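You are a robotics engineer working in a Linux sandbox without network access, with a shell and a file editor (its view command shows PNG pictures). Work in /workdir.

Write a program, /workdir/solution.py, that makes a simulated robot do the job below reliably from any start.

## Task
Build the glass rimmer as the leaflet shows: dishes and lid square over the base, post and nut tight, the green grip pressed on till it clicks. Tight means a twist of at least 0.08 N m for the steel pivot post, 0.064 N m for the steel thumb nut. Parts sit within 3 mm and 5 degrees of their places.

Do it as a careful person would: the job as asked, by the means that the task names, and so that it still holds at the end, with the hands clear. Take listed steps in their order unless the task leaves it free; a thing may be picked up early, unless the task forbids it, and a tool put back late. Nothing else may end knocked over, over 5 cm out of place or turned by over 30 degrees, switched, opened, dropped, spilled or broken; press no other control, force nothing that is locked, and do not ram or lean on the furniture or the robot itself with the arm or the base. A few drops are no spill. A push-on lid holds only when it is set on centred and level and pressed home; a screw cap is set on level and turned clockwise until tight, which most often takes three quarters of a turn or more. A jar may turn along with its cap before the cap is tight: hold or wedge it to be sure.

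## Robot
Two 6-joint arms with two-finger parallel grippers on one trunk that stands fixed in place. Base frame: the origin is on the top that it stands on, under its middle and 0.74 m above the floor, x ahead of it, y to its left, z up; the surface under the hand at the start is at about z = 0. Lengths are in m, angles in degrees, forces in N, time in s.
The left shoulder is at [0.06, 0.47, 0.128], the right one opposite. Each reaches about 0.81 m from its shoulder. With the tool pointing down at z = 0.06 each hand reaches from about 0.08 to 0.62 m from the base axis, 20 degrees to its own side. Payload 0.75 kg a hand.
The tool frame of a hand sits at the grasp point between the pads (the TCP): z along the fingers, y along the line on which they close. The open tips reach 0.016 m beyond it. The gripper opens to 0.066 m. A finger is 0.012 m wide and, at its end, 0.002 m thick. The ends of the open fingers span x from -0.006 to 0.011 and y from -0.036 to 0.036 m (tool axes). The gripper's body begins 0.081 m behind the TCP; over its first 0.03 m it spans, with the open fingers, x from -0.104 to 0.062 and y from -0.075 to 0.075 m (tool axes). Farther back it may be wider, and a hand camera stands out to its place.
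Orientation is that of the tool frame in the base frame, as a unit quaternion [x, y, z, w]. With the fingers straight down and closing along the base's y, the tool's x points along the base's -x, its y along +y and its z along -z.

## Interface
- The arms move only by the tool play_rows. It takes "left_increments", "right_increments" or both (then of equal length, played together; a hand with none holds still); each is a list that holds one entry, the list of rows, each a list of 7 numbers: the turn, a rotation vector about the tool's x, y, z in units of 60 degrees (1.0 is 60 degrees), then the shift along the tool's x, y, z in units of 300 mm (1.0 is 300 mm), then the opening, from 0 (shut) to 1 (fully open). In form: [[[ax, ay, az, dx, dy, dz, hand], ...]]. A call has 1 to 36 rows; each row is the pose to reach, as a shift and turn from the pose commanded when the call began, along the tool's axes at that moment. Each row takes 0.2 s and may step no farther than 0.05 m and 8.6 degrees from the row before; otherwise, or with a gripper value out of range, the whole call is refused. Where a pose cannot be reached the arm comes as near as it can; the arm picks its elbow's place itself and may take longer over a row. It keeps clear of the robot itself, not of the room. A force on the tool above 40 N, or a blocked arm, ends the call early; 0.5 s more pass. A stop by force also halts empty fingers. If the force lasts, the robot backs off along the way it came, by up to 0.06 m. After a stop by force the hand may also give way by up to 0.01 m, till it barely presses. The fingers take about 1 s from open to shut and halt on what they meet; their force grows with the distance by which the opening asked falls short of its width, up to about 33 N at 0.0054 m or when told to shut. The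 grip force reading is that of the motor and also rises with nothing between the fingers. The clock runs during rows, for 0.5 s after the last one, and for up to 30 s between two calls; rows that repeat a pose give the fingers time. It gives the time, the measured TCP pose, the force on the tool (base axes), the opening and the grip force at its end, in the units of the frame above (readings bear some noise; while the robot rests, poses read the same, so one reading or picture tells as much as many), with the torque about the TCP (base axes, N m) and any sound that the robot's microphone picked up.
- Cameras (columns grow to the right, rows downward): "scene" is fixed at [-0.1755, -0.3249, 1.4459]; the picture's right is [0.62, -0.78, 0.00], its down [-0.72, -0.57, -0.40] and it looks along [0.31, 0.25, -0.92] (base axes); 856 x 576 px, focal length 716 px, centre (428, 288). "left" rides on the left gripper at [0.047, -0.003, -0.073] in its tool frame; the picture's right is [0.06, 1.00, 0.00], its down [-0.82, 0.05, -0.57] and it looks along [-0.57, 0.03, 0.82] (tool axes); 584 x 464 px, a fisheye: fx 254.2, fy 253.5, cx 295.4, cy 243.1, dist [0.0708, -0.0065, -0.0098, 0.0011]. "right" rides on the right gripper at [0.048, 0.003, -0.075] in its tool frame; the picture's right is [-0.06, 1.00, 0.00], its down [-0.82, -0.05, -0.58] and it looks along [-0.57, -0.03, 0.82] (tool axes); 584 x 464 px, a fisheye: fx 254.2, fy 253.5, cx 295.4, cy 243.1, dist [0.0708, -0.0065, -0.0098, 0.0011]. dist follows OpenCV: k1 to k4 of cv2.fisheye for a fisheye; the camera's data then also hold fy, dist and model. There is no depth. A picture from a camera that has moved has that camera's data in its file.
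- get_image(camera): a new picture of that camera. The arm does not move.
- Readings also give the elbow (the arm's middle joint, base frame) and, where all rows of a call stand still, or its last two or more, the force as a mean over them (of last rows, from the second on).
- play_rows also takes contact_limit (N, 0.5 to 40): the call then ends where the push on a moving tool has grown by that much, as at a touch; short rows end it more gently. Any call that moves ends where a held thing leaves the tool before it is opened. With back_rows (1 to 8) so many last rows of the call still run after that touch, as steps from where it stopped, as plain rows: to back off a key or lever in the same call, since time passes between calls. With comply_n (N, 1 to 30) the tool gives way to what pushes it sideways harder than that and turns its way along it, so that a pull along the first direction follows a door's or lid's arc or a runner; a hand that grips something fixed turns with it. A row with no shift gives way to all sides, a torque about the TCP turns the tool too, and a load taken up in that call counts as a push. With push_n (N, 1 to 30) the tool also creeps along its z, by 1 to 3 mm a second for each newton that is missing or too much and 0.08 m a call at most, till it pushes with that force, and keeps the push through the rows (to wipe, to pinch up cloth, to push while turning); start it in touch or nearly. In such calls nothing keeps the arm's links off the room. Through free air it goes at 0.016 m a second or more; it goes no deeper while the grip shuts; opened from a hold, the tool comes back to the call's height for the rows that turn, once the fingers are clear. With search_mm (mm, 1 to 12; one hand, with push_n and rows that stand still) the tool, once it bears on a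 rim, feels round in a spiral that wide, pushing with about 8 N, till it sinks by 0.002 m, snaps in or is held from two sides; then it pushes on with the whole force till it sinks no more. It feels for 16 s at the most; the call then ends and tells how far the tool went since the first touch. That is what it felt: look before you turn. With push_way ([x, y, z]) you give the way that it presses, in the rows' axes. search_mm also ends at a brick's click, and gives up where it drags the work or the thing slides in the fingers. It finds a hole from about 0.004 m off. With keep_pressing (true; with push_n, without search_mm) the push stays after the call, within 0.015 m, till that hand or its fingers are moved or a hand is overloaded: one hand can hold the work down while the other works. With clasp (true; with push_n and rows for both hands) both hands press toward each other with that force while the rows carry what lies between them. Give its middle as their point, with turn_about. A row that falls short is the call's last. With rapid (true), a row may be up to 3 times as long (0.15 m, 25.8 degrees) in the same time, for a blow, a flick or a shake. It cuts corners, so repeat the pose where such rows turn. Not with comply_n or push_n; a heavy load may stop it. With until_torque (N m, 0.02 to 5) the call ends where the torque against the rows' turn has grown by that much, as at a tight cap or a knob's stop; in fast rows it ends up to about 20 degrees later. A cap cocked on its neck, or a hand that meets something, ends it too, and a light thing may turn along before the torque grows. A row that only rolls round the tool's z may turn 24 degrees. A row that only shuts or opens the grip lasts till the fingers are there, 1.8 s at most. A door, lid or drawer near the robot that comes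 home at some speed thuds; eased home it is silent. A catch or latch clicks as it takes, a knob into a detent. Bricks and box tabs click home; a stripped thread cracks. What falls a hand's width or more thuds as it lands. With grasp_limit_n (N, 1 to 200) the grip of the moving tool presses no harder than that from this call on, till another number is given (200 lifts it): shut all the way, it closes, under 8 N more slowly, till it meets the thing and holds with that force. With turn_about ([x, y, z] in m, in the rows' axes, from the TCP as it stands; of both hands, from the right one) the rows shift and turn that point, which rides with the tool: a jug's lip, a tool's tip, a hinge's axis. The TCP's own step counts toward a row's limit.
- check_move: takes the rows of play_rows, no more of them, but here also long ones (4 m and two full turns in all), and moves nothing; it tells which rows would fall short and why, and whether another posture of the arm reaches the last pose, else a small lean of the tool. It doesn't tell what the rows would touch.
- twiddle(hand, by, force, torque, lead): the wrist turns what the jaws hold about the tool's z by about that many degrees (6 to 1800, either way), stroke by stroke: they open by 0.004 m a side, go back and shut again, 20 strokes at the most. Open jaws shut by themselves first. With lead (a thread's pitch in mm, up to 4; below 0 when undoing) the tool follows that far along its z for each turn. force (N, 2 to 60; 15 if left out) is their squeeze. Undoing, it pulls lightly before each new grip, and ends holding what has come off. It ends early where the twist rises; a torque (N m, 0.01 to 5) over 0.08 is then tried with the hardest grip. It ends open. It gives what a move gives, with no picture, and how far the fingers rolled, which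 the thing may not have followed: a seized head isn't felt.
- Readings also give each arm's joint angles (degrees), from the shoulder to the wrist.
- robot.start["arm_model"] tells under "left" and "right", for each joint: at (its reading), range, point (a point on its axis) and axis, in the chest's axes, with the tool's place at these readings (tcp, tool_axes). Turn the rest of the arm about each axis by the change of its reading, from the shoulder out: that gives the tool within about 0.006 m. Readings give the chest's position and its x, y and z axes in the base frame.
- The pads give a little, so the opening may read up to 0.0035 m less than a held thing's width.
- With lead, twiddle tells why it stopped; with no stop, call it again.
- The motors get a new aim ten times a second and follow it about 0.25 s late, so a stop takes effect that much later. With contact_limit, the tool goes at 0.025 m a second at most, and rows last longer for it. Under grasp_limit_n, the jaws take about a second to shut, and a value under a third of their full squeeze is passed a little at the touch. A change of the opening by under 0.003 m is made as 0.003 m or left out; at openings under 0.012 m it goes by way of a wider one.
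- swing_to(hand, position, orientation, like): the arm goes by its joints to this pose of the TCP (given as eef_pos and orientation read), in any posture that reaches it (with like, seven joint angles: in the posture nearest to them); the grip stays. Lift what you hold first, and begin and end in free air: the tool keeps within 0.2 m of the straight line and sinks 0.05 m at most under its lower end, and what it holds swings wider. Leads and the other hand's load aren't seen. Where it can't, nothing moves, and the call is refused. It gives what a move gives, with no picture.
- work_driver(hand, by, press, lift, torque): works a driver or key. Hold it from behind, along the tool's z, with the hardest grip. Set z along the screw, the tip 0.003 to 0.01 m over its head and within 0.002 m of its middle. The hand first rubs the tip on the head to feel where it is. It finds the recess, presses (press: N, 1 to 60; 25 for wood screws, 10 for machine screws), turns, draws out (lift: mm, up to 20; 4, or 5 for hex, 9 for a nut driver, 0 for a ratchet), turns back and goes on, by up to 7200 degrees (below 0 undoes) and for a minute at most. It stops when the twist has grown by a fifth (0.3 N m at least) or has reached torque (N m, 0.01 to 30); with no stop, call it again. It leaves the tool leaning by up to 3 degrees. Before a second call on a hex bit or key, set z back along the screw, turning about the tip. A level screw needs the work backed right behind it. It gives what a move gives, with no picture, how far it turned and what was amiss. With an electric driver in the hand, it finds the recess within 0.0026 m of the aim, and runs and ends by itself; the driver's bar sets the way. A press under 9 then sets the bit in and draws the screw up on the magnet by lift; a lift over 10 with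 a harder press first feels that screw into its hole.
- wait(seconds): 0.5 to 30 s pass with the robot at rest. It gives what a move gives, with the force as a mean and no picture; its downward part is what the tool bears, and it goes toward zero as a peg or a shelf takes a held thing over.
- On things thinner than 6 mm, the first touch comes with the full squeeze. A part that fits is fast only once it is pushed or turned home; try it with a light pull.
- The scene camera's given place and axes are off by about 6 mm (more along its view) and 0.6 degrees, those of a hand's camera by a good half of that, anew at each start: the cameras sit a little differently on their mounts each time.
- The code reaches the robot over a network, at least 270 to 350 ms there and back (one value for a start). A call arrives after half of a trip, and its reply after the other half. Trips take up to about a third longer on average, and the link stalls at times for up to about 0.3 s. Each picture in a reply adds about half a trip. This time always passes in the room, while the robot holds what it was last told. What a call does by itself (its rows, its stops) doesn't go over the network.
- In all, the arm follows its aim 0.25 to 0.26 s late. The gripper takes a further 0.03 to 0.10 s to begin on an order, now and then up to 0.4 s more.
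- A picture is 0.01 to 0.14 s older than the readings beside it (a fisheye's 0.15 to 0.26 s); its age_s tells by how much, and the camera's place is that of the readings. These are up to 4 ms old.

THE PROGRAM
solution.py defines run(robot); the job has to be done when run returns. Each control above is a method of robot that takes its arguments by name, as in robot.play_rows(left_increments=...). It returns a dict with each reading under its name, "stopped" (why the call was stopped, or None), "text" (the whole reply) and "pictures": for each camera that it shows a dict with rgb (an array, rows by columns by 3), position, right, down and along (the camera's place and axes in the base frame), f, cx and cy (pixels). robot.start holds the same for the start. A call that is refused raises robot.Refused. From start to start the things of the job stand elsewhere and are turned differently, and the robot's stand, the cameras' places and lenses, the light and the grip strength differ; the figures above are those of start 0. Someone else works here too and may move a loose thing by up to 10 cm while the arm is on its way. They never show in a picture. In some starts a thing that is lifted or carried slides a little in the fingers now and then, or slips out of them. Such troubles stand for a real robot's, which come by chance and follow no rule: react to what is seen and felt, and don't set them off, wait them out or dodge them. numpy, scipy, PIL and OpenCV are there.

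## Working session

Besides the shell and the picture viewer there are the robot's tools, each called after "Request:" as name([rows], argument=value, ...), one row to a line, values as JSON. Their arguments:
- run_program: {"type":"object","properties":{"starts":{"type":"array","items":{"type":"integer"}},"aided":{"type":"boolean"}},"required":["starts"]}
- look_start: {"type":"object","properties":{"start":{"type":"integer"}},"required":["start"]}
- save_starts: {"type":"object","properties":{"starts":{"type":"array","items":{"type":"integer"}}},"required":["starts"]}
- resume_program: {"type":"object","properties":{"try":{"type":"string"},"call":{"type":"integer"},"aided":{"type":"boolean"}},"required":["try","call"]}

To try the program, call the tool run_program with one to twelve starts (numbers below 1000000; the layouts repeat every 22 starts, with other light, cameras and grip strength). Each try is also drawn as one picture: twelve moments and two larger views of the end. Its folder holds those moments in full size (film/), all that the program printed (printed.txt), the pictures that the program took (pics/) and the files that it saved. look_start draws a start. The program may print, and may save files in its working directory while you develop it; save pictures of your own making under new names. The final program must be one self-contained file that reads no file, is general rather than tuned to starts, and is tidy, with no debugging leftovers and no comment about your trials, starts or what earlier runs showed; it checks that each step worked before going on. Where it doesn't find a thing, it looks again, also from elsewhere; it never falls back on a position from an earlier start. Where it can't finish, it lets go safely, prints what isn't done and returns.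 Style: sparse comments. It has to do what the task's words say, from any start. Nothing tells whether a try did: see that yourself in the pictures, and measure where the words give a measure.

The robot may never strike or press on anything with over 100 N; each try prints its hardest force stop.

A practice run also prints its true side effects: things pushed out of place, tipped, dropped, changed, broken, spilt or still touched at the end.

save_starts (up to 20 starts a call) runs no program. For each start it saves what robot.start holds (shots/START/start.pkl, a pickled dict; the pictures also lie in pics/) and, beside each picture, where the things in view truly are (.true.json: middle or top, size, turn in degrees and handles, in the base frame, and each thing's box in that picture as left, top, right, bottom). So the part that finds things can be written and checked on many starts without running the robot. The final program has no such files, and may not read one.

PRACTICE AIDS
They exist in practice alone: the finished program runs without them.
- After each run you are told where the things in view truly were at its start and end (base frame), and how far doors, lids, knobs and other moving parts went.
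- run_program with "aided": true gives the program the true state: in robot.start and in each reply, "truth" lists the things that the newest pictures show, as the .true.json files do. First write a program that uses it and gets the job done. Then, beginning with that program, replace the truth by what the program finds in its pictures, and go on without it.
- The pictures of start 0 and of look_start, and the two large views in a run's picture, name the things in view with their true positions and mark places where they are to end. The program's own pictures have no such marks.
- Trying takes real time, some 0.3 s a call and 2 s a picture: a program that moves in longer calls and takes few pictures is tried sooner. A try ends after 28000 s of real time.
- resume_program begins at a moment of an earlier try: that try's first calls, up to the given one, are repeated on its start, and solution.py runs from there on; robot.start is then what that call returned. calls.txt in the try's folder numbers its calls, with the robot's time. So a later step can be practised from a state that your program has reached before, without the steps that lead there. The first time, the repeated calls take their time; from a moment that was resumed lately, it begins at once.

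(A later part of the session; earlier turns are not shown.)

```bash
cd /workdir && cat src/a_core.py src/b_vision.py src/c_shapes.py
```

```text
"""Builds the glass rimmer with two soft arms, guided by their hand cameras."""
from itertools import product

import numpy as np
import cv2
from scipy import ndimage
from scipy.spatial.distance import cdist
from scipy.spatial.transform import Rotation

EX, EY, EZ = np.eye(3)
DEG = np.pi / 180
AREA = (0.0, 0.62), (-0.62, 0.575)


class Trouble(Exception):
    pass


# ---------------------------------------------------------------- geometry

def rot(vec):
    return cv2.Rodrigues(np.asarray(vec, float))[0]


def rotvec(R):
    return Rotation.from_matrix(R).as_rotvec()


def frame(R=None, p=(0, 0, 0)):
    T = np.eye(4)
    if R is not None:
        T[:3, :3] = R
    T[:3, 3] = p
    return T


def inv(T):
    return frame(T[:3, :3].T, -T[:3, :3].T @ T[:3, 3])


def apply(T, points):
    return np.asarray(points, float) @ T[:3, :3].T + T[:3, 3]


def shifted(T, d):
    return frame(T[:3, :3], T[:3, 3] + d)


def turned(T, vec, about):
    R = rot(vec)
    return frame(R @ T[:3, :3], about + R @ (T[:3, 3] - about))


def norm(v):
    return float(np.linalg.norm(v))


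def unit(v):
    return np.asarray(v, float) / max(norm(v), 1e-12)


def wrap(a):
    return (a + np.pi) % (2 * np.pi) - np.pi


def heading(a):
    return np.array([np.cos(a), np.sin(a), 0.0])


def yaw_of(T):
    return float(np.arctan2(T[1, 0] - T[0, 1], T[0, 0] + T[1, 1]))


def hand_yaw(T):
    return float(np.arctan2(-T[0, 1], T[1, 1]))


def tilt_of(T):
    return float(np.arccos(np.clip(T[2, 2], -1, 1)))


def swing(a, b):
    """The shortest turn that takes direction a to direction b."""
    c = np.cross(a, b)
    return unit(c) * np.arctan2(norm(c), np.dot(a, b))


def upright(p, yaw=0.0):
    return frame(rot(EZ * yaw), p)


def down(p, yaw=0.0, pitch=0.0):
    """Tool pose with the fingers down; the camera looks, and pitch leans them, towards yaw."""
    return frame(rot(EZ * yaw) @ rot(EY * (np.pi - pitch)), p)


def gap(A, B):
    return np.r_[B[:3, 3] - A[:3, 3], rotvec(B[:3, :3] @ A[:3, :3].T)]


def nudged(T, step):
    return frame(rot(step[3:]) @ T[:3, :3], T[:3, 3] + step[:3])


def lever(offset):
    """Takes a small shift and turn at one point to those at another, so far off."""
    L = np.eye(6)
    L[:3, 3:] = np.cross(np.eye(3), offset).T
    return L


def doubts(across, up, tilt, turn):
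    return np.diag([across, across, up, tilt, tilt, turn]) ** 2


class Chain:
    """Kinematics of one arm."""

    JOINTS = [0, 1, 3, 4, 5, 6]

    def __init__(self, start, side):
        model = start["arm_model"][side]
        chest = frame(np.array(start["chest axes"]).T, start["chest position"])
        pick = lambda key: np.array(model[key], float)[self.JOINTS]
        self.zero = pick("at") * DEG
        self.limits = pick("range") * DEG
        self.points = apply(chest, pick("point"))
        self.axes = np.array([unit(chest[:3, :3] @ a) for a in pick("axis")])
        self.tool = chest @ frame(Rotation.from_matrix(np.array(model["tool_axes"]).T).as_matrix(), model["tcp"])
        self.spin = np.sign(self.axes[5] @ self.tool[:3, 2])

    def forward(self, q):
        R, t = np.eye(3), np.zeros(3)
        axes, points = np.empty((6, 3)), np.empty((6, 3))
        for i in range(6):
            axes[i], points[i] = R @ self.axes[i], R @ self.points[i] + t
            R = R @ rot(self.axes[i] * (q[i] - self.zero[i]))
            t = points[i] - R @ self.points[i]
        T = frame(R, t) @ self.tool
        return T, np.vstack([np.cross(axes, T[:3, 3] - points).T, axes.T])

    def inverse(self, T, q):
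        q = np.array(q, float)
        for _ in range(40):
            now, J = self.forward(q)
            e = gap(now, T)
            if np.abs(e).max() < 2e-6:
                return q
            step = np.linalg.solve(J.T @ J + 1e-6 * np.eye(6), J.T @ e)
            q += step * min(1.0, 0.5 / np.abs(step).max())
        return None


# ---------------------------------------------------------------- pictures

class Shot:
    """A fisheye picture. pose is the camera's place; hidden marks pixels that show no scene."""

    def __init__(self, picture):
        self.rgb = np.asarray(picture["rgb"])
        axes = np.array([picture[k] for k in ("right", "down", "along")], float).T
        self.pose = frame(Rotation.from_matrix(axes).as_matrix(), picture["position"])
        self.focal = np.array([picture["f"], picture.get("fy", picture["f"])], float)
        self.centre = np.array([picture["cx"], picture["cy"]], float) - 0.5
        self.dist = np.array(picture["dist"], float) if picture.get("model") == "fisheye" else None
        self.size = np.array(self.rgb.shape[1::-1])
        self.tone = np.sqrt(self.rgb.astype(np.float32) + 6) * 16
        self.hidden = np.zeros(self.rgb.shape[:2], np.uint8)
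        self.layers = {}

    def bend(self, angle):
        a2, k = angle * angle, self.dist
        return angle * (1 + a2 * (k[0] + a2 * (k[1] + a2 * (k[2] + a2 * k[3]))))

    def pixels(self, local):
        if self.dist is None:
            return local[..., :2] / np.maximum(local[..., 2:], 1e-6) * self.focal + self.centre
        r = np.maximum(np.hypot(local[..., 0], local[..., 1]), 1e-9)
        angle = np.minimum(np.arctan2(r, local[..., 2]), 1.5)
        return local[..., :2] * (self.bend(angle) / r)[..., None] * self.focal + self.centre

    def project(self, points):
        return self.pixels(apply(inv(self.pose), points))

    def rays(self, uv):
        m = (np.asarray(uv, float) - self.centre) / self.focal
        r = np.maximum(np.hypot(m[..., 0], m[..., 1]), 1e-9)
        table = np.linspace(0, 1.5, 600)
        angle = np.arctan(r) if self.dist is None else np.interp(r, self.bend(table), table)
        local = np.concatenate([m * (np.sin(angle) / r)[..., None], np.cos(angle)[..., None]], -1)
        return local @ self.pose[:3, :3].T

    def on_level(self, uv, z):
        d, eye = self.rays(uv), self.pose[:3, 3]
        return eye + d * ((z - eye[2]) / np.minimum(d[..., 2], -1e-3))[..., None]

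    def sees(self, uv):
        ij = np.rint(uv).astype(int)
        inside = ((ij >= 2) & (ij < self.size - 2)).all(-1)
        ij = np.clip(ij, 0, self.size - 1)
        return inside & (self.hidden[ij[..., 1], ij[..., 0]] == 0)

    def smooth(self, sigma):
        if sigma not in self.layers:
            self.layers[sigma] = cv2.GaussianBlur(self.tone, (0, 0), sigma)
        return self.layers[sigma]


def sample(image, uv):
    uv = np.asarray(uv, np.float32)
    flat = uv.reshape(-1, 2)
    padded = np.zeros(((len(flat) // 1024 + 1) * 1024, 2), np.float32)
    padded[:len(flat)] = flat
    out = cv2.remap(image, padded.reshape(-1, 1024, 2), None, cv2.INTER_LINEAR, borderMode=cv2.BORDER_REPLICATE)
    return out.reshape(len(padded), -1)[:len(flat)].reshape(uv.shape[:-1] + image.shape[2:])


class Shape:
    """Edges of a part, and the tubes that can hide them, in its own frame."""

    def __init__(self):
        self.edges = np.zeros((0, 7))
        self.rods = []
        self.fillet = None
        self.tubes = []
        self.lug = None

    def add(self, points, tangents, weight):
        rows = np.c_[points, np.broadcast_to(tangents, points.shape), np.full(len(points), weight)]
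        self.edges = np.vstack([self.edges, rows])
        return self

    def circle(self, x, radius, z, n, weight=1.0, arc=(-180, 180), y=0.0):
        a = (arc[0] + (np.arange(n) + 0.5) / n * (arc[1] - arc[0])) * DEG
        c, s = np.cos(a), np.sin(a)
        return self.add(np.c_[x + radius * c, y + radius * s, np.full(n, z)], np.c_[-s, c, 0 * a], weight)

    def line(self, a, b, n, weight=1.0):
        a, b = np.array(a, float), np.array(b, float)
        return self.add(a + (np.arange(n)[:, None] + 0.5) / n * (b - a), unit(b - a), weight)

    def tube(self, x, inner, outer, low, high, n=0, weight=1.0):
        self.tubes.append((x, inner, outer, low, high))
        if n:
            self.rods.append((x, outer, low, high, n, weight))
        return self

    def join(self, other, T):
        """Takes in another shape that stands upright on this one's x axis."""
        x, _, z = T[:3, 3]
        self.add(apply(T, other.edges[:, :3]), other.edges[:, 3:6] @ T[:3, :3].T, other.edges[:, 6])
        self.rods += [(at + x, radius, low + z, high + z, *rest) for at, radius, low, high, *rest in other.rods]
        self.tubes += [(at + x, inner, outer, low + z, high + z) for at, inner, outer, low, high in other.tubes]

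    def balls(self):
        """Spheres (x, y, z, radius) that stand in for the shape when keeping clear of it."""
        rows = []
        for x, _, outer, low, high in self.tubes:
            if outer > 0.03:
                rows += [(*(heading(a) * (outer - 0.011) + EZ * (low + high) / 2), 0.011) for a in np.arange(18) * 20 * DEG]
            else:
                n = int((high - low) / (2 * outer)) + 1
                rows += [(x, 0, low + (k + 0.5) / n * (high - low), outer) for k in range(n)]
        return np.array(rows)

    def hides(self, points, eye, margin=-0.0004):
        d = eye - points
        dz = np.where(np.abs(d[:, 2]) < 1e-9, 1e-9, d[:, 2])
        flat = np.maximum((d[:, :2] ** 2).sum(1), 1e-12)
        out = np.zeros(len(points), bool)
        for x, inner, outer, low, high in self.tubes:
            ta, tb = (low - margin - points[:, 2]) / dz, (high + margin - points[:, 2]) / dz
            t0, t1 = np.maximum(np.minimum(ta, tb), 0), np.minimum(np.maximum(ta, tb), 1)
            p = points[:, :2] - (x, 0)
            radius = lambda t: np.hypot(*(p + d[:, :2] * t[:, None]).T)
            nearest = radius(np.minimum(np.maximum(-(p * d[:, :2]).sum(1) / flat, t0), t1))
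            farthest = np.maximum(radius(t0), radius(t1))
            out |= (t1 > t0) & (nearest < outer + margin) & (farthest > inner - margin if inner else True)
        return out

    def outline(self, eye):
        rows = [self.edges]
        for x, radius, low, high, n, weight in self.rods:
            dx, dy = eye[0] - x, eye[1]
            half = np.arccos(min(1.0, radius / max(np.hypot(dx, dy), 1e-9)))
            for a in np.arctan2(dy, dx) + np.array([half, -half]):
                block = np.tile([x + radius * np.cos(a), radius * np.sin(a), 0, 0, 0, 1, weight * (half > 0.5)], (n, 1))
                block[:, 2] = low + (np.arange(n) + 0.5) / n * (high - low)
                rows.append(block)
        if self.fillet:
            middle, radius = self.fillet
            block = middle.edges.copy()
            out, view = block[:, :3] * (1, 1, 0) / norm(block[0, :2]), eye - block[:, :3]
            rise = np.maximum(np.arctan(-(view * out).sum(1) / view[:, 2]), 0)[:, None]
            block[:, :3] += radius * (np.cos(rise) * out + np.sin(rise) * EZ)
            block[rise[:, 0] == 0, 6] *= 0.3
            rows.append(block)
        return np.vstack(rows)


def visible_edges(shot, shape, T, blockers=()):
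    """Rows of the shape's edges that the camera can see, with their pixels and normals there."""
    eye = shot.pose[:3, 3]
    local_eye = apply(inv(T), eye)
    rows = shape.outline(local_eye)
    world = apply(T, rows[:, :3])
    uv = shot.project(world)
    along = shot.project(world + rows[:, 3:6] @ T[:3, :3].T * 1e-4) - uv
    normal = along[:, ::-1] * (1, -1) / np.maximum(np.linalg.norm(along, axis=1), 1e-12)[:, None]
    keep = (rows[:, 6] > 0) & shot.sees(uv) & ~shape.hides(rows[:, :3], local_eye)
    for other, pose in blockers:
        keep &= ~other.hides(apply(inv(pose), world), apply(inv(pose), eye), 0.001)
    return keep, rows, uv, normal


def edge_peaks(shot, uv, normal, reach):
    """Along each normal, in half pixels: where edges lie, and how far each one is trusted."""
    steps = np.arange(-reach - 1, reach + 1.01, 0.5)
    across = uv[:, None] + steps[None, :, None] * normal[:, None]
    side = (normal[:, ::-1] * (1, -1))[:, None]
    image = shot.smooth(0.6)
    colour = (sample(image, across) + sample(image, across + side) + sample(image, across - side)) / 3
    strength = np.linalg.norm(colour[:, 2:] - colour[:, :-2], axis=2) * shot.sees(across)[:, 1:-1]
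    a, b, c = strength[:, :-2], strength[:, 1:-1], strength[:, 2:]
    peak = (b > a) & (b >= c) & (a > 0) & (c > 0)
    place = steps[2:-2] + 0.25 * (a - c) / np.minimum(a - 2 * b + c, -1e-6) * peak
    return place, peak * (0.6 * b ** 2 / (b ** 2 + 25) + 0.4 * b / (b + 20))


class Fit:
    """A fitted pose, the share of edges that agree with it, and how strongly they pin it."""

    def __init__(self, pose, score=0.0, seen=0.0, information=None, pull=None):
        self.pose, self.score, self.seen, self.information, self.pull = pose, score, seen, information, pull
        self.worth = -1.0


def refine(shot, shape, T, doubt, prior, blockers=(), scatter=0.0, blurs=(1.2, 0.8)):
    """Moves the pose till the shape's edges lie on the picture's, from many starts so many pixels apart."""
    keep, rows, uv, normal = visible_edges(shot, shape, T, blockers)
    if keep.sum() < 16:
        return Fit(T)
    weight, uv, normal, world = rows[keep, 6], uv[keep], normal[keep], apply(T, rows[keep, :3])
    slope = ((shot.project(world[:, None] + np.eye(3) * 1e-5) - uv[:, None]) * normal[:, None]).sum(2) / 1e-5
    J = np.c_[slope, np.cross(world - T[:3, 3], slope)]
    outer = (J[:, :, None] * J[:, None]).reshape(-1, 36)
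    stiffness, home, reach = np.linalg.inv(doubt), gap(T, prior), 5 + int(4 * scatter)
    place, trust = edge_peaks(shot, uv, normal, reach)
    x = np.zeros((150 if scatter else 1, 6))
    if scatter:
        spread = np.linalg.cholesky(np.linalg.inv(stiffness / 2 + J.T @ J / len(J) / scatter ** 2))
        x[1:] = np.random.default_rng(0).normal(size=x[1:].shape) @ spread.T
    each = np.arange(len(J))
    for blur in blurs:
        merit = trust[:, None] * np.exp(-0.5 * ((place[:, None] - np.arange(-reach, reach + 0.1, 0.5)[:, None]) / blur) ** 2)
        nearest = merit.argmax(2)
        for _ in range(4):
            now = x @ J.T
            k = nearest[each, np.clip(np.rint(2 * (now + reach)).astype(int), 0, 4 * reach)]
            miss = place[each, k] - now
            w = weight * trust[each, k] * np.exp(-0.5 * (miss / blur) ** 2)
            information, pull = (w @ outer).reshape(-1, 6, 6), (w * miss) @ J
            step = np.linalg.solve(information + stiffness, (pull + (home - x) @ stiffness)[..., None])[..., 0]
            x += step
    worth = w.sum(1) / weight.sum() - 0.002 * (((home - x) @ stiffness) * (home - x)).sum(1)
    i = worth.argmax()
    unmasked = (~shape.hides(rows[:, :3], apply(inv(T), shot.pose[:3, 3])) & (rows[:, 6] > 0)).sum()
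    fit = Fit(nudged(T, x[i]), w[i].sum() / weight.sum(), min(1.0, len(J) / unmasked), information[i], pull[i] - information[i] @ step[i])
    fit.worth = worth[i]
    return fit


def sweep(shot, shape, T, moves, sigma, blockers=()):
    """Edge support for each move (shift and turn) of the pose."""
    keep, rows, uv, normal = visible_edges(shot, shape, T, blockers)
    turning = moves[:, 3:].any()
    rows = rows if turning else rows[keep]
    if len(rows) < 8:
        return np.zeros(len(moves))
    turns = (Rotation.from_rotvec(moves[:, 3:]).as_matrix() @ T[:3, :3]).transpose(0, 2, 1)
    world = T[:3, 3] + moves[:, None, :3] + rows[:, :3] @ turns
    at, n = shot.project(world), normal[keep]
    if turning:
        n = (shot.project(world + rows[:, 3:6] @ turns * 1e-4) - at)[..., ::-1] * (1, -1)
        n /= np.maximum(np.linalg.norm(n, axis=2, keepdims=True), 1e-12)
    return edge_support(shot, at, n, sigma) @ rows[:, 6] / rows[:, 6].sum()


def edge_support(shot, uv, normal, sigma):
    image = shot.smooth(sigma)
    step = lambda d: np.linalg.norm(sample(image, uv + d * sigma) - sample(image, uv - d * sigma), axis=-1)
    strength = np.maximum(step(normal) - 1.5 * step(normal[..., ::-1] * (1, -1)), 0)
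    return strength / (strength + 15) * shot.sees(uv)


def closure(shot, shape, T, blockers=()):
    """Edge support in the outline's weakest direction. A strip between two straight edges has none."""
    keep, rows, uv, normal = visible_edges(shot, shape, T, blockers)
    angle = np.arctan2(normal[keep, 1], normal[keep, 0])
    weight = np.cos(angle - np.arange(8)[:, None] * np.pi / 8) ** 16 * rows[keep, 6]
    return float((weight @ edge_support(shot, uv[keep], normal[keep], 1) / (weight.sum(1) + 1e-9)).min())


def lattice(*ranges):
    axes = [np.linspace(-r, r, 2 * int(round(r / s)) + 1) for r, s in ranges]
    return np.stack(np.meshgrid(*axes, indexing="ij"), -1).reshape(-1, len(ranges))


# ---------------------------------------------------------------- the gripper and the parts

FULL = 0.066
TIP = np.array([0.003, 0, 0.016])
BLADE = [(-0.002, 0, 0.016), (0.008, 0, 0.016), (0.008, 0.002, 0.016), (-0.027, 0.007, -0.053),
         (0.0185, 0.0052, -0.039), (0.0185, 0.026, -0.039)]
KNUCKLE = [(x, y, z) for y in (0.006, 0.027) for x, z in ((0.0215, -0.041), (0.026, -0.046), (0.026, -0.056), (0.0185, -0.039))]
CARRIAGE = [(x, y, z) for x in (-0.024, 0.021) for y in (0.007, 0.027) for z in (-0.051, -0.08)]


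def finger_shape(width):
    s = Shape()
    for side in (1, -1):
        at = lambda x, y, z: (x, side * (y + width / 2), z)
        s.line(at(-0.00254, 0.0002, 0.014), at(-0.02403, 0.00621, -0.045), 24)
        s.line(at(0.00846, 0.00267, 0.014), at(0.01244, 0.01156, -0.006), 16)
        s.line(at(-0.001, 0, 0.016), at(0.007, 0, 0.016), 8)
    return s


def gripper_mask(shot, tool, width):
    mask = np.zeros(shot.rgb.shape[:2], np.uint8)
    pieces = [(np.array(p) + (0, width / 2, 0)) * (1, side, 1) for p in (BLADE, KNUCKLE, CARRIAGE) for side in (1, -1)]
    t = np.linspace(0, 1, 9)[:, None, None, None]
    for p in pieces:
        uv = shot.project(apply(tool, (p[:, None] * t + p[None] * (1 - t)).reshape(-1, 3)))
        cv2.fillConvexPoly(mask, cv2.convexHull(np.rint(uv).astype(np.int32)), 1)
    v, u = np.indices(mask.shape)
    mask[(np.hypot(u - shot.centre[0], v - shot.centre[1]) > 290) | (v > shot.centre[1] + 175)] = 1
    return cv2.dilate(mask, cv2.getStructuringElement(cv2.MORPH_ELLIPSE, (7, 7)))


RIM, ARM_LENGTH, EYE = 0.06, 0.082, 0.0145
PIVOT = np.array([ARM_LENGTH, 0, 0])


def ring_shape(x, radius, height, arc=180, rods=0):
    """A ring that fits the post. Its bore is chamfered."""
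    s = Shape().tube(x, 0.0076, radius, 0.001, height - 0.001, rods).tube(x, 0.0086, radius, 0, height)
    for z, inward in ((0, 0.001), (height, -0.001)):
        s.circle(x, radius, z + 0.2 * inward, 28, 1.3, (-arc, arc))
        s.circle(x, 0.0076, z + inward, 14, 0.6).circle(x, 0.0086, z, 14, 0.6)
    return s


def eye_shape(height):
    s = ring_shape(ARM_LENGTH, EYE, height, 138).tube(0.065, 0, 0.0088, 0, height)
    for z in (0, height):
        for y in (-0.009, 0.009):
            s.line((RIM, y, z), (0.07, y, z), 4)
    return s


def dish_shape():
    s = eye_shape(0.01).tube(0, 0.057, RIM, 0, 0.022, 4).tube(0, 0, RIM, 0, 0.003)
    return s.circle(0, RIM, 0.022, 90).circle(0, 0.0572, 0.022, 50, 0.6).circle(0, 0.0596, 0, 70, 1, (12, 348))


def lid_shape():
    s = eye_shape(0.007).tube(0, 0, RIM, 0, 0.004).tube(0, 0, 0.0108, 0.004, 0.016, 3, 0.5)
    s.tube(0, 0, 0.0048, 0.016, 0.025, 3, 0.5).circle(0, 0.0042, 0.026, 8, 0.5)
    s.circle(0, 0.0108, 0.016, 16, 0.5).circle(0, 0.0108, 0.004, 16, 0.5)
    return s.circle(0, RIM, 0.004, 90, 1, (12, 348)).circle(0, RIM, 0.0003, 70, 1, (12, 348))


def base_shape():
    s = Shape().circle(0, RIM, 0.026, 90).circle(0, 0.0573, 0.026, 40, 0.5).circle(0, 0.0595, 0, 70, 1, (24, 336))
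    s.circle(0, 0.0569, 0.0074, 40, 0.4)
    half, end, corner = 0.019, 0.1, 0.015
    for z in (0, 0.006):
        for side in (-1, 1):
            s.line((RIM, side * half, z), (end - corner, side * half, z), 8)
            s.circle(end - corner, corner, z, 7, 1, (0, 90 * side), side * (half - corner))
        s.line((end, corner - half, z), (end, half - corner, z), 3)
    s.tube(0.081, 0, 0.0185, 0, 0.006).tube(0.068, 0, 0.0185, 0, 0.006)
    s.tube(ARM_LENGTH, 0, 0.004, 0.006, 0.0168, 4).circle(ARM_LENGTH, 0.0035, 0.0173, 10)
    return s.tube(0, 0.0573, RIM, 0, 0.026, 4).tube(0, 0, RIM, 0, 0.006)


def post_shape():
    s = Shape().tube(0, 0, 0.012, 0, 0.019, 4, 0.5).circle(0, 0.0119, 0, 20, 0.5).circle(0, 0.012, 0.019, 30)
    s.tube(0, 0, 0.007, 0.02, 0.0917, 14, 0.6).circle(0, 0.007, 0.02, 12).circle(0, 0.007, 0.0917, 20)
    s.tube(0, 0, 0.004, 0.093, 0.1056, 4).circle(0, 0.004, 0.1056, 12, 0.6)
    return s.circle(0, 0.0063, 0.093, 14, 0.6).circle(0, 0.003, 0.107, 10, 0.6)


def sponge_shape():
    s = Shape().tube(0, 0.026, 0.052, 0, 0.017, 3).circle(0, 0.052, 0.017, 70).circle(0, 0.0518, 0, 70)
    return s.circle(0, 0.026, 0.017, 35).circle(0, 0.026, 0, 35, 0.5)


def nut_shape():
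    s = Shape().tube(0, 0.0043, 0.0147, 0.0035, 0.017, 3, 0.6).tube(0, 0.0043, 0.011, 0, 0.0035)
    s.circle(0, 0.0147, 0.017, 36).circle(0, 0.0147, 0.0035, 36, 0.6).circle(0, 0.011, 0, 20, 0.5)
    return s.circle(0, 0.0043, 0.017, 18).circle(0, 0.0043, 0, 18)


def grip_shape():
    s = Shape().tube(0, 0, 0.014, 0.0034, 0.016, 4).tube(0, 0, 0.011, 0, 0.0195)
    s.fillet = Shape().circle(0, 0.01, 0.016, 40), 0.004
    s.circle(0, 0.014, 0.0034, 36, 0.8).circle(0, 0.0125, 0.02, 12, 0)
    return s.circle(0, 0.011, 0, 24).circle(0, 0.0048, 0, 14)


# Ranges of log(red / green), log(green / blue) and brightness against the surroundings.
COLOURS = {"black": ((-0.2, 0.2), (-0.4, 0.2), (0, 1.15)), "white": ((-0.15, 0.15), (-0.2, 0.2), (0.8, 9)),
           "pink": ((0.25, 0.72), (-0.45, 0.08), (0.4, 9)), "red": ((0.68, 3), (-0.4, 0.5), (0.1, 9)),
           "yellow": ((-0.1, 0.25), (0.27, 3), (0.4, 9)), "green": ((-3, -0.1), (0.25, 3), (0.1, 9)),
           "brass": ((0.08, 0.7), (0.2, 3), (0.1, 9)), "steel": ((-0.2, 0.2), (-0.35, 0.22), (0.2, 9))}


class Part:
    """A part's measures and what is known of its place. Its frame lies at the middle of its underside."""

    def __init__(self, name, shape, radius, height, core, seat):
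        self.name, self.shape, self.radius, self.height, self.seat = name, shape, radius, height, seat
        self.colour, self.kind = name.split()
        self.core = Shape().circle(0, *core, 24).edges[:, :3]
        self.eyed, self.small, self.soft = self.kind in ("base", "dish", "lid"), radius < 0.03, self.kind == "sponge"
        self.balls = shape.balls()
        self.middle = EZ * (0.018 if self.kind == "post" else height / 2 if self.small else height)
        self.pose = self.hold = None
        self.lost, self.fitted, self.done, self.seen = True, False, False, False
        if self.eyed:
            shape.lug = Shape()
            shape.lug.edges = shape.edges[(shape.edges[:, 0] > RIM + 0.002) & (shape.edges[:, 2] > 0.001)]


def rimmer_parts():
    """The parts in the leaflet's order, each with the height at which it sits in the end."""
    dish = lambda colour, seat: Part(f"{colour} dish", dish_shape(), RIM, 0.022, (0.04, 0.002), seat)
    spacer = lambda seat: Part("brass spacer", ring_shape(0, 0.013, 0.012, rods=3), 0.013, 0.012, (0.0103, 0.007), seat)
    return [Part("black base", base_shape(), RIM, 0.026, (0.04, 0.004), 0),
            Part("steel post", post_shape(), 0.012, 0.107, (0.0095, 0.019), 0.0075),
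            Part("yellow sponge", sponge_shape(), 0.052, 0.017, (0.039, 0.01), 0.006),
            dish("white", 0.026), spacer(0.036), dish("pink", 0.048), spacer(0.058), dish("red", 0.07), spacer(0.08),
            Part("black lid", lid_shape(), RIM, 0.004, (0.04, 0.002), 0.092),
            Part("steel nut", nut_shape(), 0.0147, 0.017, (0.009, 0.015), 0.101),
            Part("green grip", grip_shape(), 0.0137, 0.02, (0.008, 0.01), 0.108)]
```

```bash
cd /workdir && cat src/d_arm.py src/e_map.py
```

```text
# ---------------------------------------------------------------- the arms

class Arm:
    """One soft arm. Poses are true ones: the readings, corrected by what the camera has shown."""

    STIFFNESS = np.array([45, 260, 230, 10, 37, 10])

    def __init__(self, robot, side):
        self.robot, self.side = robot, side
        self.chain = Chain(robot.start, side)
        self.errors = np.zeros(16)
        self.sign = 1 if side == "left" else -1
        self.mount = self.held = None
        self.clicked = False
        self.read(robot.start)
        self.command, self.grip = self.q.copy(), min(1.0, self.width / FULL)
        self.sag = np.array([-0.1, -0.6, -0.1, 0.5, 0, -0.2]) * DEG
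        self.play = np.array([0.35, 0.7, 0.35, 0.15, 0.25, 0.25]) * DEG
        self.unsure = np.ones(6, bool)

    def read(self, reply):
        get = lambda key: reply[f"{self.side}_{key}"]
        self.reading = frame(Rotation.from_quat(get("orientation")).as_matrix(), get("eef_pos"))
        rough = np.array(get("joint angles"))[Chain.JOINTS] * DEG
        fine = self.chain.inverse(self.reading, rough)
        self.q = rough if fine is None or np.abs(fine - rough).max() > DEG else fine
        self.width, self.force, self.reply = get("grip_width"), np.array(get("force")), reply

    def influence(self, q):
        """How offsets, bending under gravity and passing errors change each joint's angle."""
        T, J = self.chain.forward(q)
        moment = lambda back: -(J[2] + np.cross(J[3:].T, -back * T[:3, 2])[:, 2])
        hand, wrist = moment(0.1), moment(0.2)
        load = np.r_[0, (hand[1:3] + wrist[1:3]) / 2, hand[3:5], 0]
        return np.c_[np.eye(6), np.diag(load)[:, 1:5], np.eye(6)]

    def true_joints(self, q):
        return q + self.influence(q) @ self.errors

    def tool(self, q=None):
        return self.chain.forward(self.true_joints(self.q if q is None else q))[0]

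    def solve(self, T, guess=None):
        """Joint readings that put the tool at T, or None."""
        if guess is None:
            out = T[:3, 3] - 0.2 * T[:3, 2] - self.chain.points[0]
            guess = np.array([np.arctan2(out[1], out[0]) * self.chain.axes[0][2], 0.2, 1.5, 0, 1.5, 0])
            guess[5] = rotvec(self.chain.forward(guess)[0][:3, :3].T @ T[:3, :3])[2] * self.chain.spin
            guess = self.chain.inverse(T, guess)
            if guess is None:
                return None
            guess = wrap(guess)
        true = self.chain.inverse(T, guess)
        if true is None:
            return None
        q = true - self.influence(true - self.influence(true) @ self.errors) @ self.errors
        inside = (q > self.chain.limits[:, 0] + 3 * DEG).all() and (q < self.chain.limits[:, 1] - 3 * DEG).all()
        return q if inside and q[4] > 12 * DEG and abs(q[3]) < 80 * DEG else None

    def may_go(self, T):
        """Close to the arm's own foot, asks the robot whether it would go there."""
        inward = (self.chain.points[0] - T[:3, 3]) * (1, 1, 0)
        if norm(inward) > 0.25:
            return True
        goal = shifted(self.chain.forward(self.solve(T) + self.sag)[0], 0.006 * unit(inward))
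        rows = [self.row(inv(self.chain.forward(self.command)[0]) @ goal)]
        return "no clear posture" not in self.robot.check_move(**{f"{self.side}_increments": [rows]})["text"]

    def row(self, move):
        return [float(v) for v in (*rotvec(move[:3, :3]) / DEG / 60, *move[:3, 3] / 0.3, self.grip)]

    def play_rows(self, rows, **options):
        self.read(self.robot.play_rows(**{f"{self.side}_increments": [rows]}, **options))
        heard = [line for line in self.reply["text"].split("\n") if line.startswith("heard")]
        self.clicked |= any("snap" in line or "click" in line for line in heard)
        if self.reply["stopped"]:
            self.lose_command()
            raise Trouble(f"the {self.side} arm stopped: {self.reply['stopped']}")

    def send(self, commands, **options):
        """Plays joint commands as rows of the tool."""
        poses, last = [], self.command
        for c in commands:
            step = gap(self.chain.forward(last)[0], self.chain.forward(c)[0])
            n = int(max(norm(step[:3]) / 0.045, norm(step[3:]) / (8.2 * DEG))) + 1
            poses += [last + (c - last) * (k + 1) / n for k in range(n)]
            last = c
        for i in range(0, len(poses), 36):
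            origin = inv(self.chain.forward(self.command)[0])
            self.play_rows([self.row(origin @ self.chain.forward(c)[0]) for c in poses[i:i + 36]], **options)
            self.command = poses[i:i + 36][-1]

    def rolled(self):
        return self.command[5] * self.chain.spin

    def roll(self, angle):
        """Turns the last joint alone, clockwise as seen from above. Returns the torque against it."""
        turns = np.linspace(0, angle, int(abs(angle) / (23 * DEG)) + 2)[1:] / DEG / 60
        self.play_rows([[0, 0, float(a), 0, 0, 0, self.grip] for a in turns])
        self.command = self.command + np.eye(6)[5] * angle * self.chain.spin
        return self.reply[f"{self.side}_wrist_torque"][2]

    def lose_command(self):
        self.command = self.q.copy()
        self.unsure[:] = True

    def follow(self, path):
        """Leads each joint along the path by as much as its friction makes it trail."""
        lead, last, commands = self.command - self.q, self.q, []
        way, run = np.zeros(6), np.zeros(6)
        while len(commands) < len(path) or np.abs(wanted - lead).max() > 1e-4:
            q = path[min(len(commands), len(path) - 1)]
            moving = np.abs(q - last) > 0.002 * DEG
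            run = np.where(moving & (np.sign(q - last) != way), 0, run) + np.abs(q - last)
            way = np.where(moving, np.sign(q - last), way)
            wanted = np.where(way != 0, self.sag + way * self.play, lead)
            lead = lead + np.clip(wanted - lead, -0.35 * DEG, 0.35 * DEG)
            commands.append(q + lead)
            last = q
        before = self.q
        self.send(commands)
        return way * ((np.abs(self.q - before) > 0.15 * DEG) & (run > 0.15 * DEG))

    def learn(self, way):
        surprise = np.clip(self.command - self.q - self.sag - way * self.play, -2 * DEG, 2 * DEG) * np.abs(way)
        self.sag += surprise * np.where(self.unsure, 0.9, 0.4)
        self.play = np.clip(self.play + 0.15 * way * surprise * ~self.unsure, 0.05 * DEG, 1.1 * DEG)
        self.unsure &= way == 0

    def line(self, goal, speed, point=(0, 0, 0), begin=None):
        """Joint readings that take a point which rides with the tool to the goal, in an arc round the shoulder."""
        begin, end = self.q if begin is None else begin, self.solve(goal)
        if end is None:
            raise Trouble(f"the {self.side} arm can't reach {np.round(goal[:3, 3], 2)}")
        a, b = (apply(T, point) - self.chain.points[0] for T in (self.tool(begin), goal))
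        n = int(1.5 * max(norm(b - a) / (0.2 * speed), np.abs(end - begin).max() / (7.5 * DEG))) + 3
        a, b = (np.array([np.arctan2(p[1], p[0]), norm(p[:2]), p[2]]) for p in (a, b))
        path = []
        for t in (1 - np.cos(np.linspace(0, np.pi, n + 1)[1:-1])) / 2:
            guess, (angle, radius, z) = begin + t * (end - begin), a + t * (b - a)
            R = self.tool(guess)[:3, :3]
            q = self.solve(frame(R, self.chain.points[0] + heading(angle) * radius + EZ * z - R @ point), guess)
            path.append(guess if q is None else q)
        return path + [end]

    def move(self, goal, speed=0.2, point=(0, 0, 0)):
        for _ in range(3):
            way = self.follow(self.line(goal, speed, point))
            miss = gap(self.tool(), goal)
            if norm(miss[:3]) < 0.02 and norm(miss[3:]) < 6 * DEG:
                return self.learn(way)
            self.command = self.q + self.sag + way * self.play
            self.unsure[:] = True
        raise Trouble(f"the {self.side} arm doesn't get to {np.round(goal[:3, 3], 2)}")

    def rise(self, height, speed=0.06):
        self.move(shifted(self.tool(), EZ * height), speed)

    def push(self, goal, speed=0.02):
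        """Goes towards the goal, expecting that something may be in the way."""
        self.follow(self.line(goal, speed))

    def creep(self, shift):
        """Goes on a little the way it was going."""
        step = np.linalg.solve(self.chain.forward(self.q)[1], np.r_[shift, 0, 0, 0])
        self.send([self.command + step / 2, self.command + step])

    def press(self):
        """Bears straight down, harder and harder till something clicks, leading each joint by what its load needs."""
        rest = self.command
        for force in (7, 13, 18, 22, 25, 28, 31):
            if self.clicked or norm(self.force) > 35:
                break
            lead = force * self.chain.forward(self.q)[1][2] / self.STIFFNESS
            self.send(np.linspace(self.command, rest - lead, 4)[1:])
        self.send(np.linspace(self.command, rest, 5)[1:])

    def settle(self, goal, across=0.0007, height=0.0015, lean=0.8 * DEG, point=(0, 0, 0)):
        """Closes the last millimetres, moving as few joints as will do, since each one sticks and slips."""
        scale = np.array([across, across, height, lean, lean, lean])
        jitter = np.array([0.05, 0.15, 0.2, 0.2, 0.15, 0.2]) * DEG
        creep = np.zeros(6)
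        for _ in range(8):
            T, J = self.chain.forward(self.true_joints(self.q))
            L = lever(T[:3, :3] @ point) / scale[:, None]
            miss, J = L @ gap(T, goal), L @ J
            if max(norm(miss[:2]), abs(miss[2]), norm(miss[3:5]), abs(miss[5])) < 1:
                return True
            plans = []
            for code in range(1, 64):
                use = np.array([code >> j & 1 for j in range(6)], bool)
                step = np.zeros(6)
                step[use] = np.linalg.lstsq(J[:, use], miss, rcond=None)[0]
                plans.append((norm(miss - J @ step) ** 2 + norm(J[:, use] * jitter[use]) ** 2, code, step))
            step = min(plans)[2]
            way, before = np.sign(step), self.q
            lead = self.sag + way * (self.play - 0.05 * DEG)
            held = self.command - self.q
            lead = np.where((creep == way) & (way * (held - lead) > -np.abs(step)), held - 0.5 * step + way * 0.05 * DEG, lead)
            target = np.where(way != 0, self.q + step + lead, self.command)
            n = int(np.clip(np.abs(target - self.command).max() / (0.3 * DEG), 2, 8))
            begin = self.command
            self.send([begin + (target - begin) * np.sin(np.pi / 2 * (k + 1) / n) for k in range(n)])
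            moved = way * (self.q - before) > 0.1 * DEG
            creep = way * ~moved
            self.learn(way * moved)
        return False

    def open(self, width):
        if abs(width - self.grip * FULL) > 0.001:
            self.grip = float(np.clip(width / FULL, 0, 1))
            self.send([self.command] * int(2 + 5 * abs(width - self.width) / FULL))

    def shut(self, force=200):
        self.grip = 0.0
        self.send([self.command] * 4, grasp_limit_n=force)

    def picture(self):
        return self.robot.get_image(camera=self.side)["pictures"][self.side]


# ---------------------------------------------------------------- where things are

class Map:
    """A Kalman filter over the errors of both arms and the poses of the parts."""

    PASSING = np.array([0.1, 0.1, 0.15, 0.25, 0.25, 0.25]) * DEG

    def __init__(self, arms, parts):
        self.arms, self.parts = arms, parts
        for i, arm in enumerate(arms):
            arm.slot = np.arange(19) + 19 * i
        for i, part in enumerate(parts):
            part.slot = np.arange(6) + 19 * len(arms) + 6 * i
        doubt = np.r_[np.array([1.3, 1.2, 1, 2.5, 2, 2.8]) * DEG, [0.03] * 4, self.PASSING, [0.3 * DEG] * 3]
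        self.P = np.diag(np.r_[np.tile(doubt, len(arms)), np.ones(6 * len(parts))] ** 2)
        self.last = {a.side: a.q for a in arms}

    def fit_mount(self, arm, picture):
        """Finds how the camera sits on the hand from the outline of the open fingers."""
        shot, shape = Shot(picture), finger_shape(arm.width)
        shot.pose = inv(arm.reading) @ shot.pose
        moves = np.pad(lattice((0.012, 0.0015), (0.009, 0.0015), (0.015, 0.0015)), ((0, 0), (0, 3)))
        rough = frame(None, moves[sweep(shot, shape, np.eye(4), moves, 2).argmax(), :3])
        fit = search(shot, shape, rough, np.diag([0.003] * 3 + [0.004] * 3) ** 2)
        arm.mount = inv(fit.pose) @ shot.pose
        return fit.score > 0.75

    def shoot(self, arm):
        shot = Shot(arm.picture())
        kept = 0.98 * np.exp(-norm(arm.q - self.last[arm.side]) / (120 * DEG))
        self.last[arm.side], i = arm.q, arm.slot[10:16]
        arm.errors[10:] *= kept
        self.P[i] *= kept
        self.P[:, i] *= kept
        self.P[i, i] += (1 - kept ** 2) * self.PASSING ** 2
        shot.arm, shot.pose = arm, arm.tool() @ arm.mount
        shot.hidden = gripper_mask(shot, arm.tool(), arm.width)
        if arm.held:
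            arm.held.pose = arm.tool() @ arm.held.hold
        return shot

    def put(self, part, pose, doubt, fitted=False):
        """Starts a part's estimate afresh. A fitted part rides with the base, and its doubt is relative to that."""
        self.carry(part, pose)
        part.lost, part.fitted = False, fitted
        self.P[part.slot], self.P[:, part.slot] = 0, 0
        self.loosen(part, doubt)

    def carry(self, part, pose):
        for other in self.parts:
            if other.fitted and part is self.parts[0]:
                other.pose = pose @ inv(part.pose) @ other.pose
        part.pose = pose

    def loosen(self, part, doubt):
        self.P[np.ix_(part.slot, part.slot)] += doubt

    def link(self, arm, part):
        """How each unknown moves the part as the arm's camera sees it."""
        point, base = part.pose[:3, 3], self.parts[0]
        T, J = arm.chain.forward(arm.true_joints(arm.q))
        mount = np.vstack([np.cross(T[:3, :3].T, T[:3, 3] - apply(T, TIP)).T, T[:3, :3]])
        H = np.zeros((6, len(self.P)))
        H[:, arm.slot] = -lever(point - T[:3, 3]) @ np.c_[J @ arm.influence(arm.q), mount]
        H[:, part.slot] = np.eye(6)
        if part.fitted:
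            H[:, base.slot] = lever(point - base.pose[:3, 3])
        return H

    def doubt(self, arm, part):
        H = self.link(arm, part)
        return 1.5 * H @ self.P @ H.T + doubts(0.001, 0.001, DEG, DEG)

    def own_doubt(self, part):
        return 1.5 * self.P[np.ix_(part.slot, part.slot)] * part.fitted + doubts(0.0005, 0.0005, 0.3 * DEG, 0.3 * DEG)

    def absorb(self, shot, part, fit):
        """Takes in a fit of the part. Edges are never quite true, least of all for a small thing's distance."""
        H = self.link(shot.arm, part)
        ray = fit.pose[:3, 3] - shot.pose[:3, 3]
        size = max(part.radius, 0.3 * part.height)
        floor = np.diag([0.0002] * 3 + [0.0035 * norm(ray) / size] * 3) ** 2
        floor[:3, :3] += np.outer(ray, ray) * (0.4 * norm(ray) / (size * shot.focal[0])) ** 2
        soften = np.linalg.inv(np.eye(6) + fit.information @ floor)
        information = soften @ fit.information
        evidence = soften @ (fit.information @ gap(part.pose, fit.pose) + fit.pull)
        gain = self.P @ H.T @ np.linalg.inv(np.eye(6) + information @ H @ self.P @ H.T)
        self.P = self.P - gain @ information @ H @ self.P
        self.P = (self.P + self.P.T) / 2
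        self.shift(gain @ evidence)
        shot.pose = shot.arm.tool() @ shot.arm.mount
        if shot.arm.held:
            shot.arm.held.pose = shot.arm.tool() @ shot.arm.held.hold

    def shift(self, step):
        for arm in self.arms:
            d = step[arm.slot]
            arm.errors += d[:16]
            arm.mount = turned(arm.mount, d[16:], TIP)
        for part in self.parts:
            if part.pose is not None:
                self.carry(part, nudged(part.pose, step[part.slot]))
```

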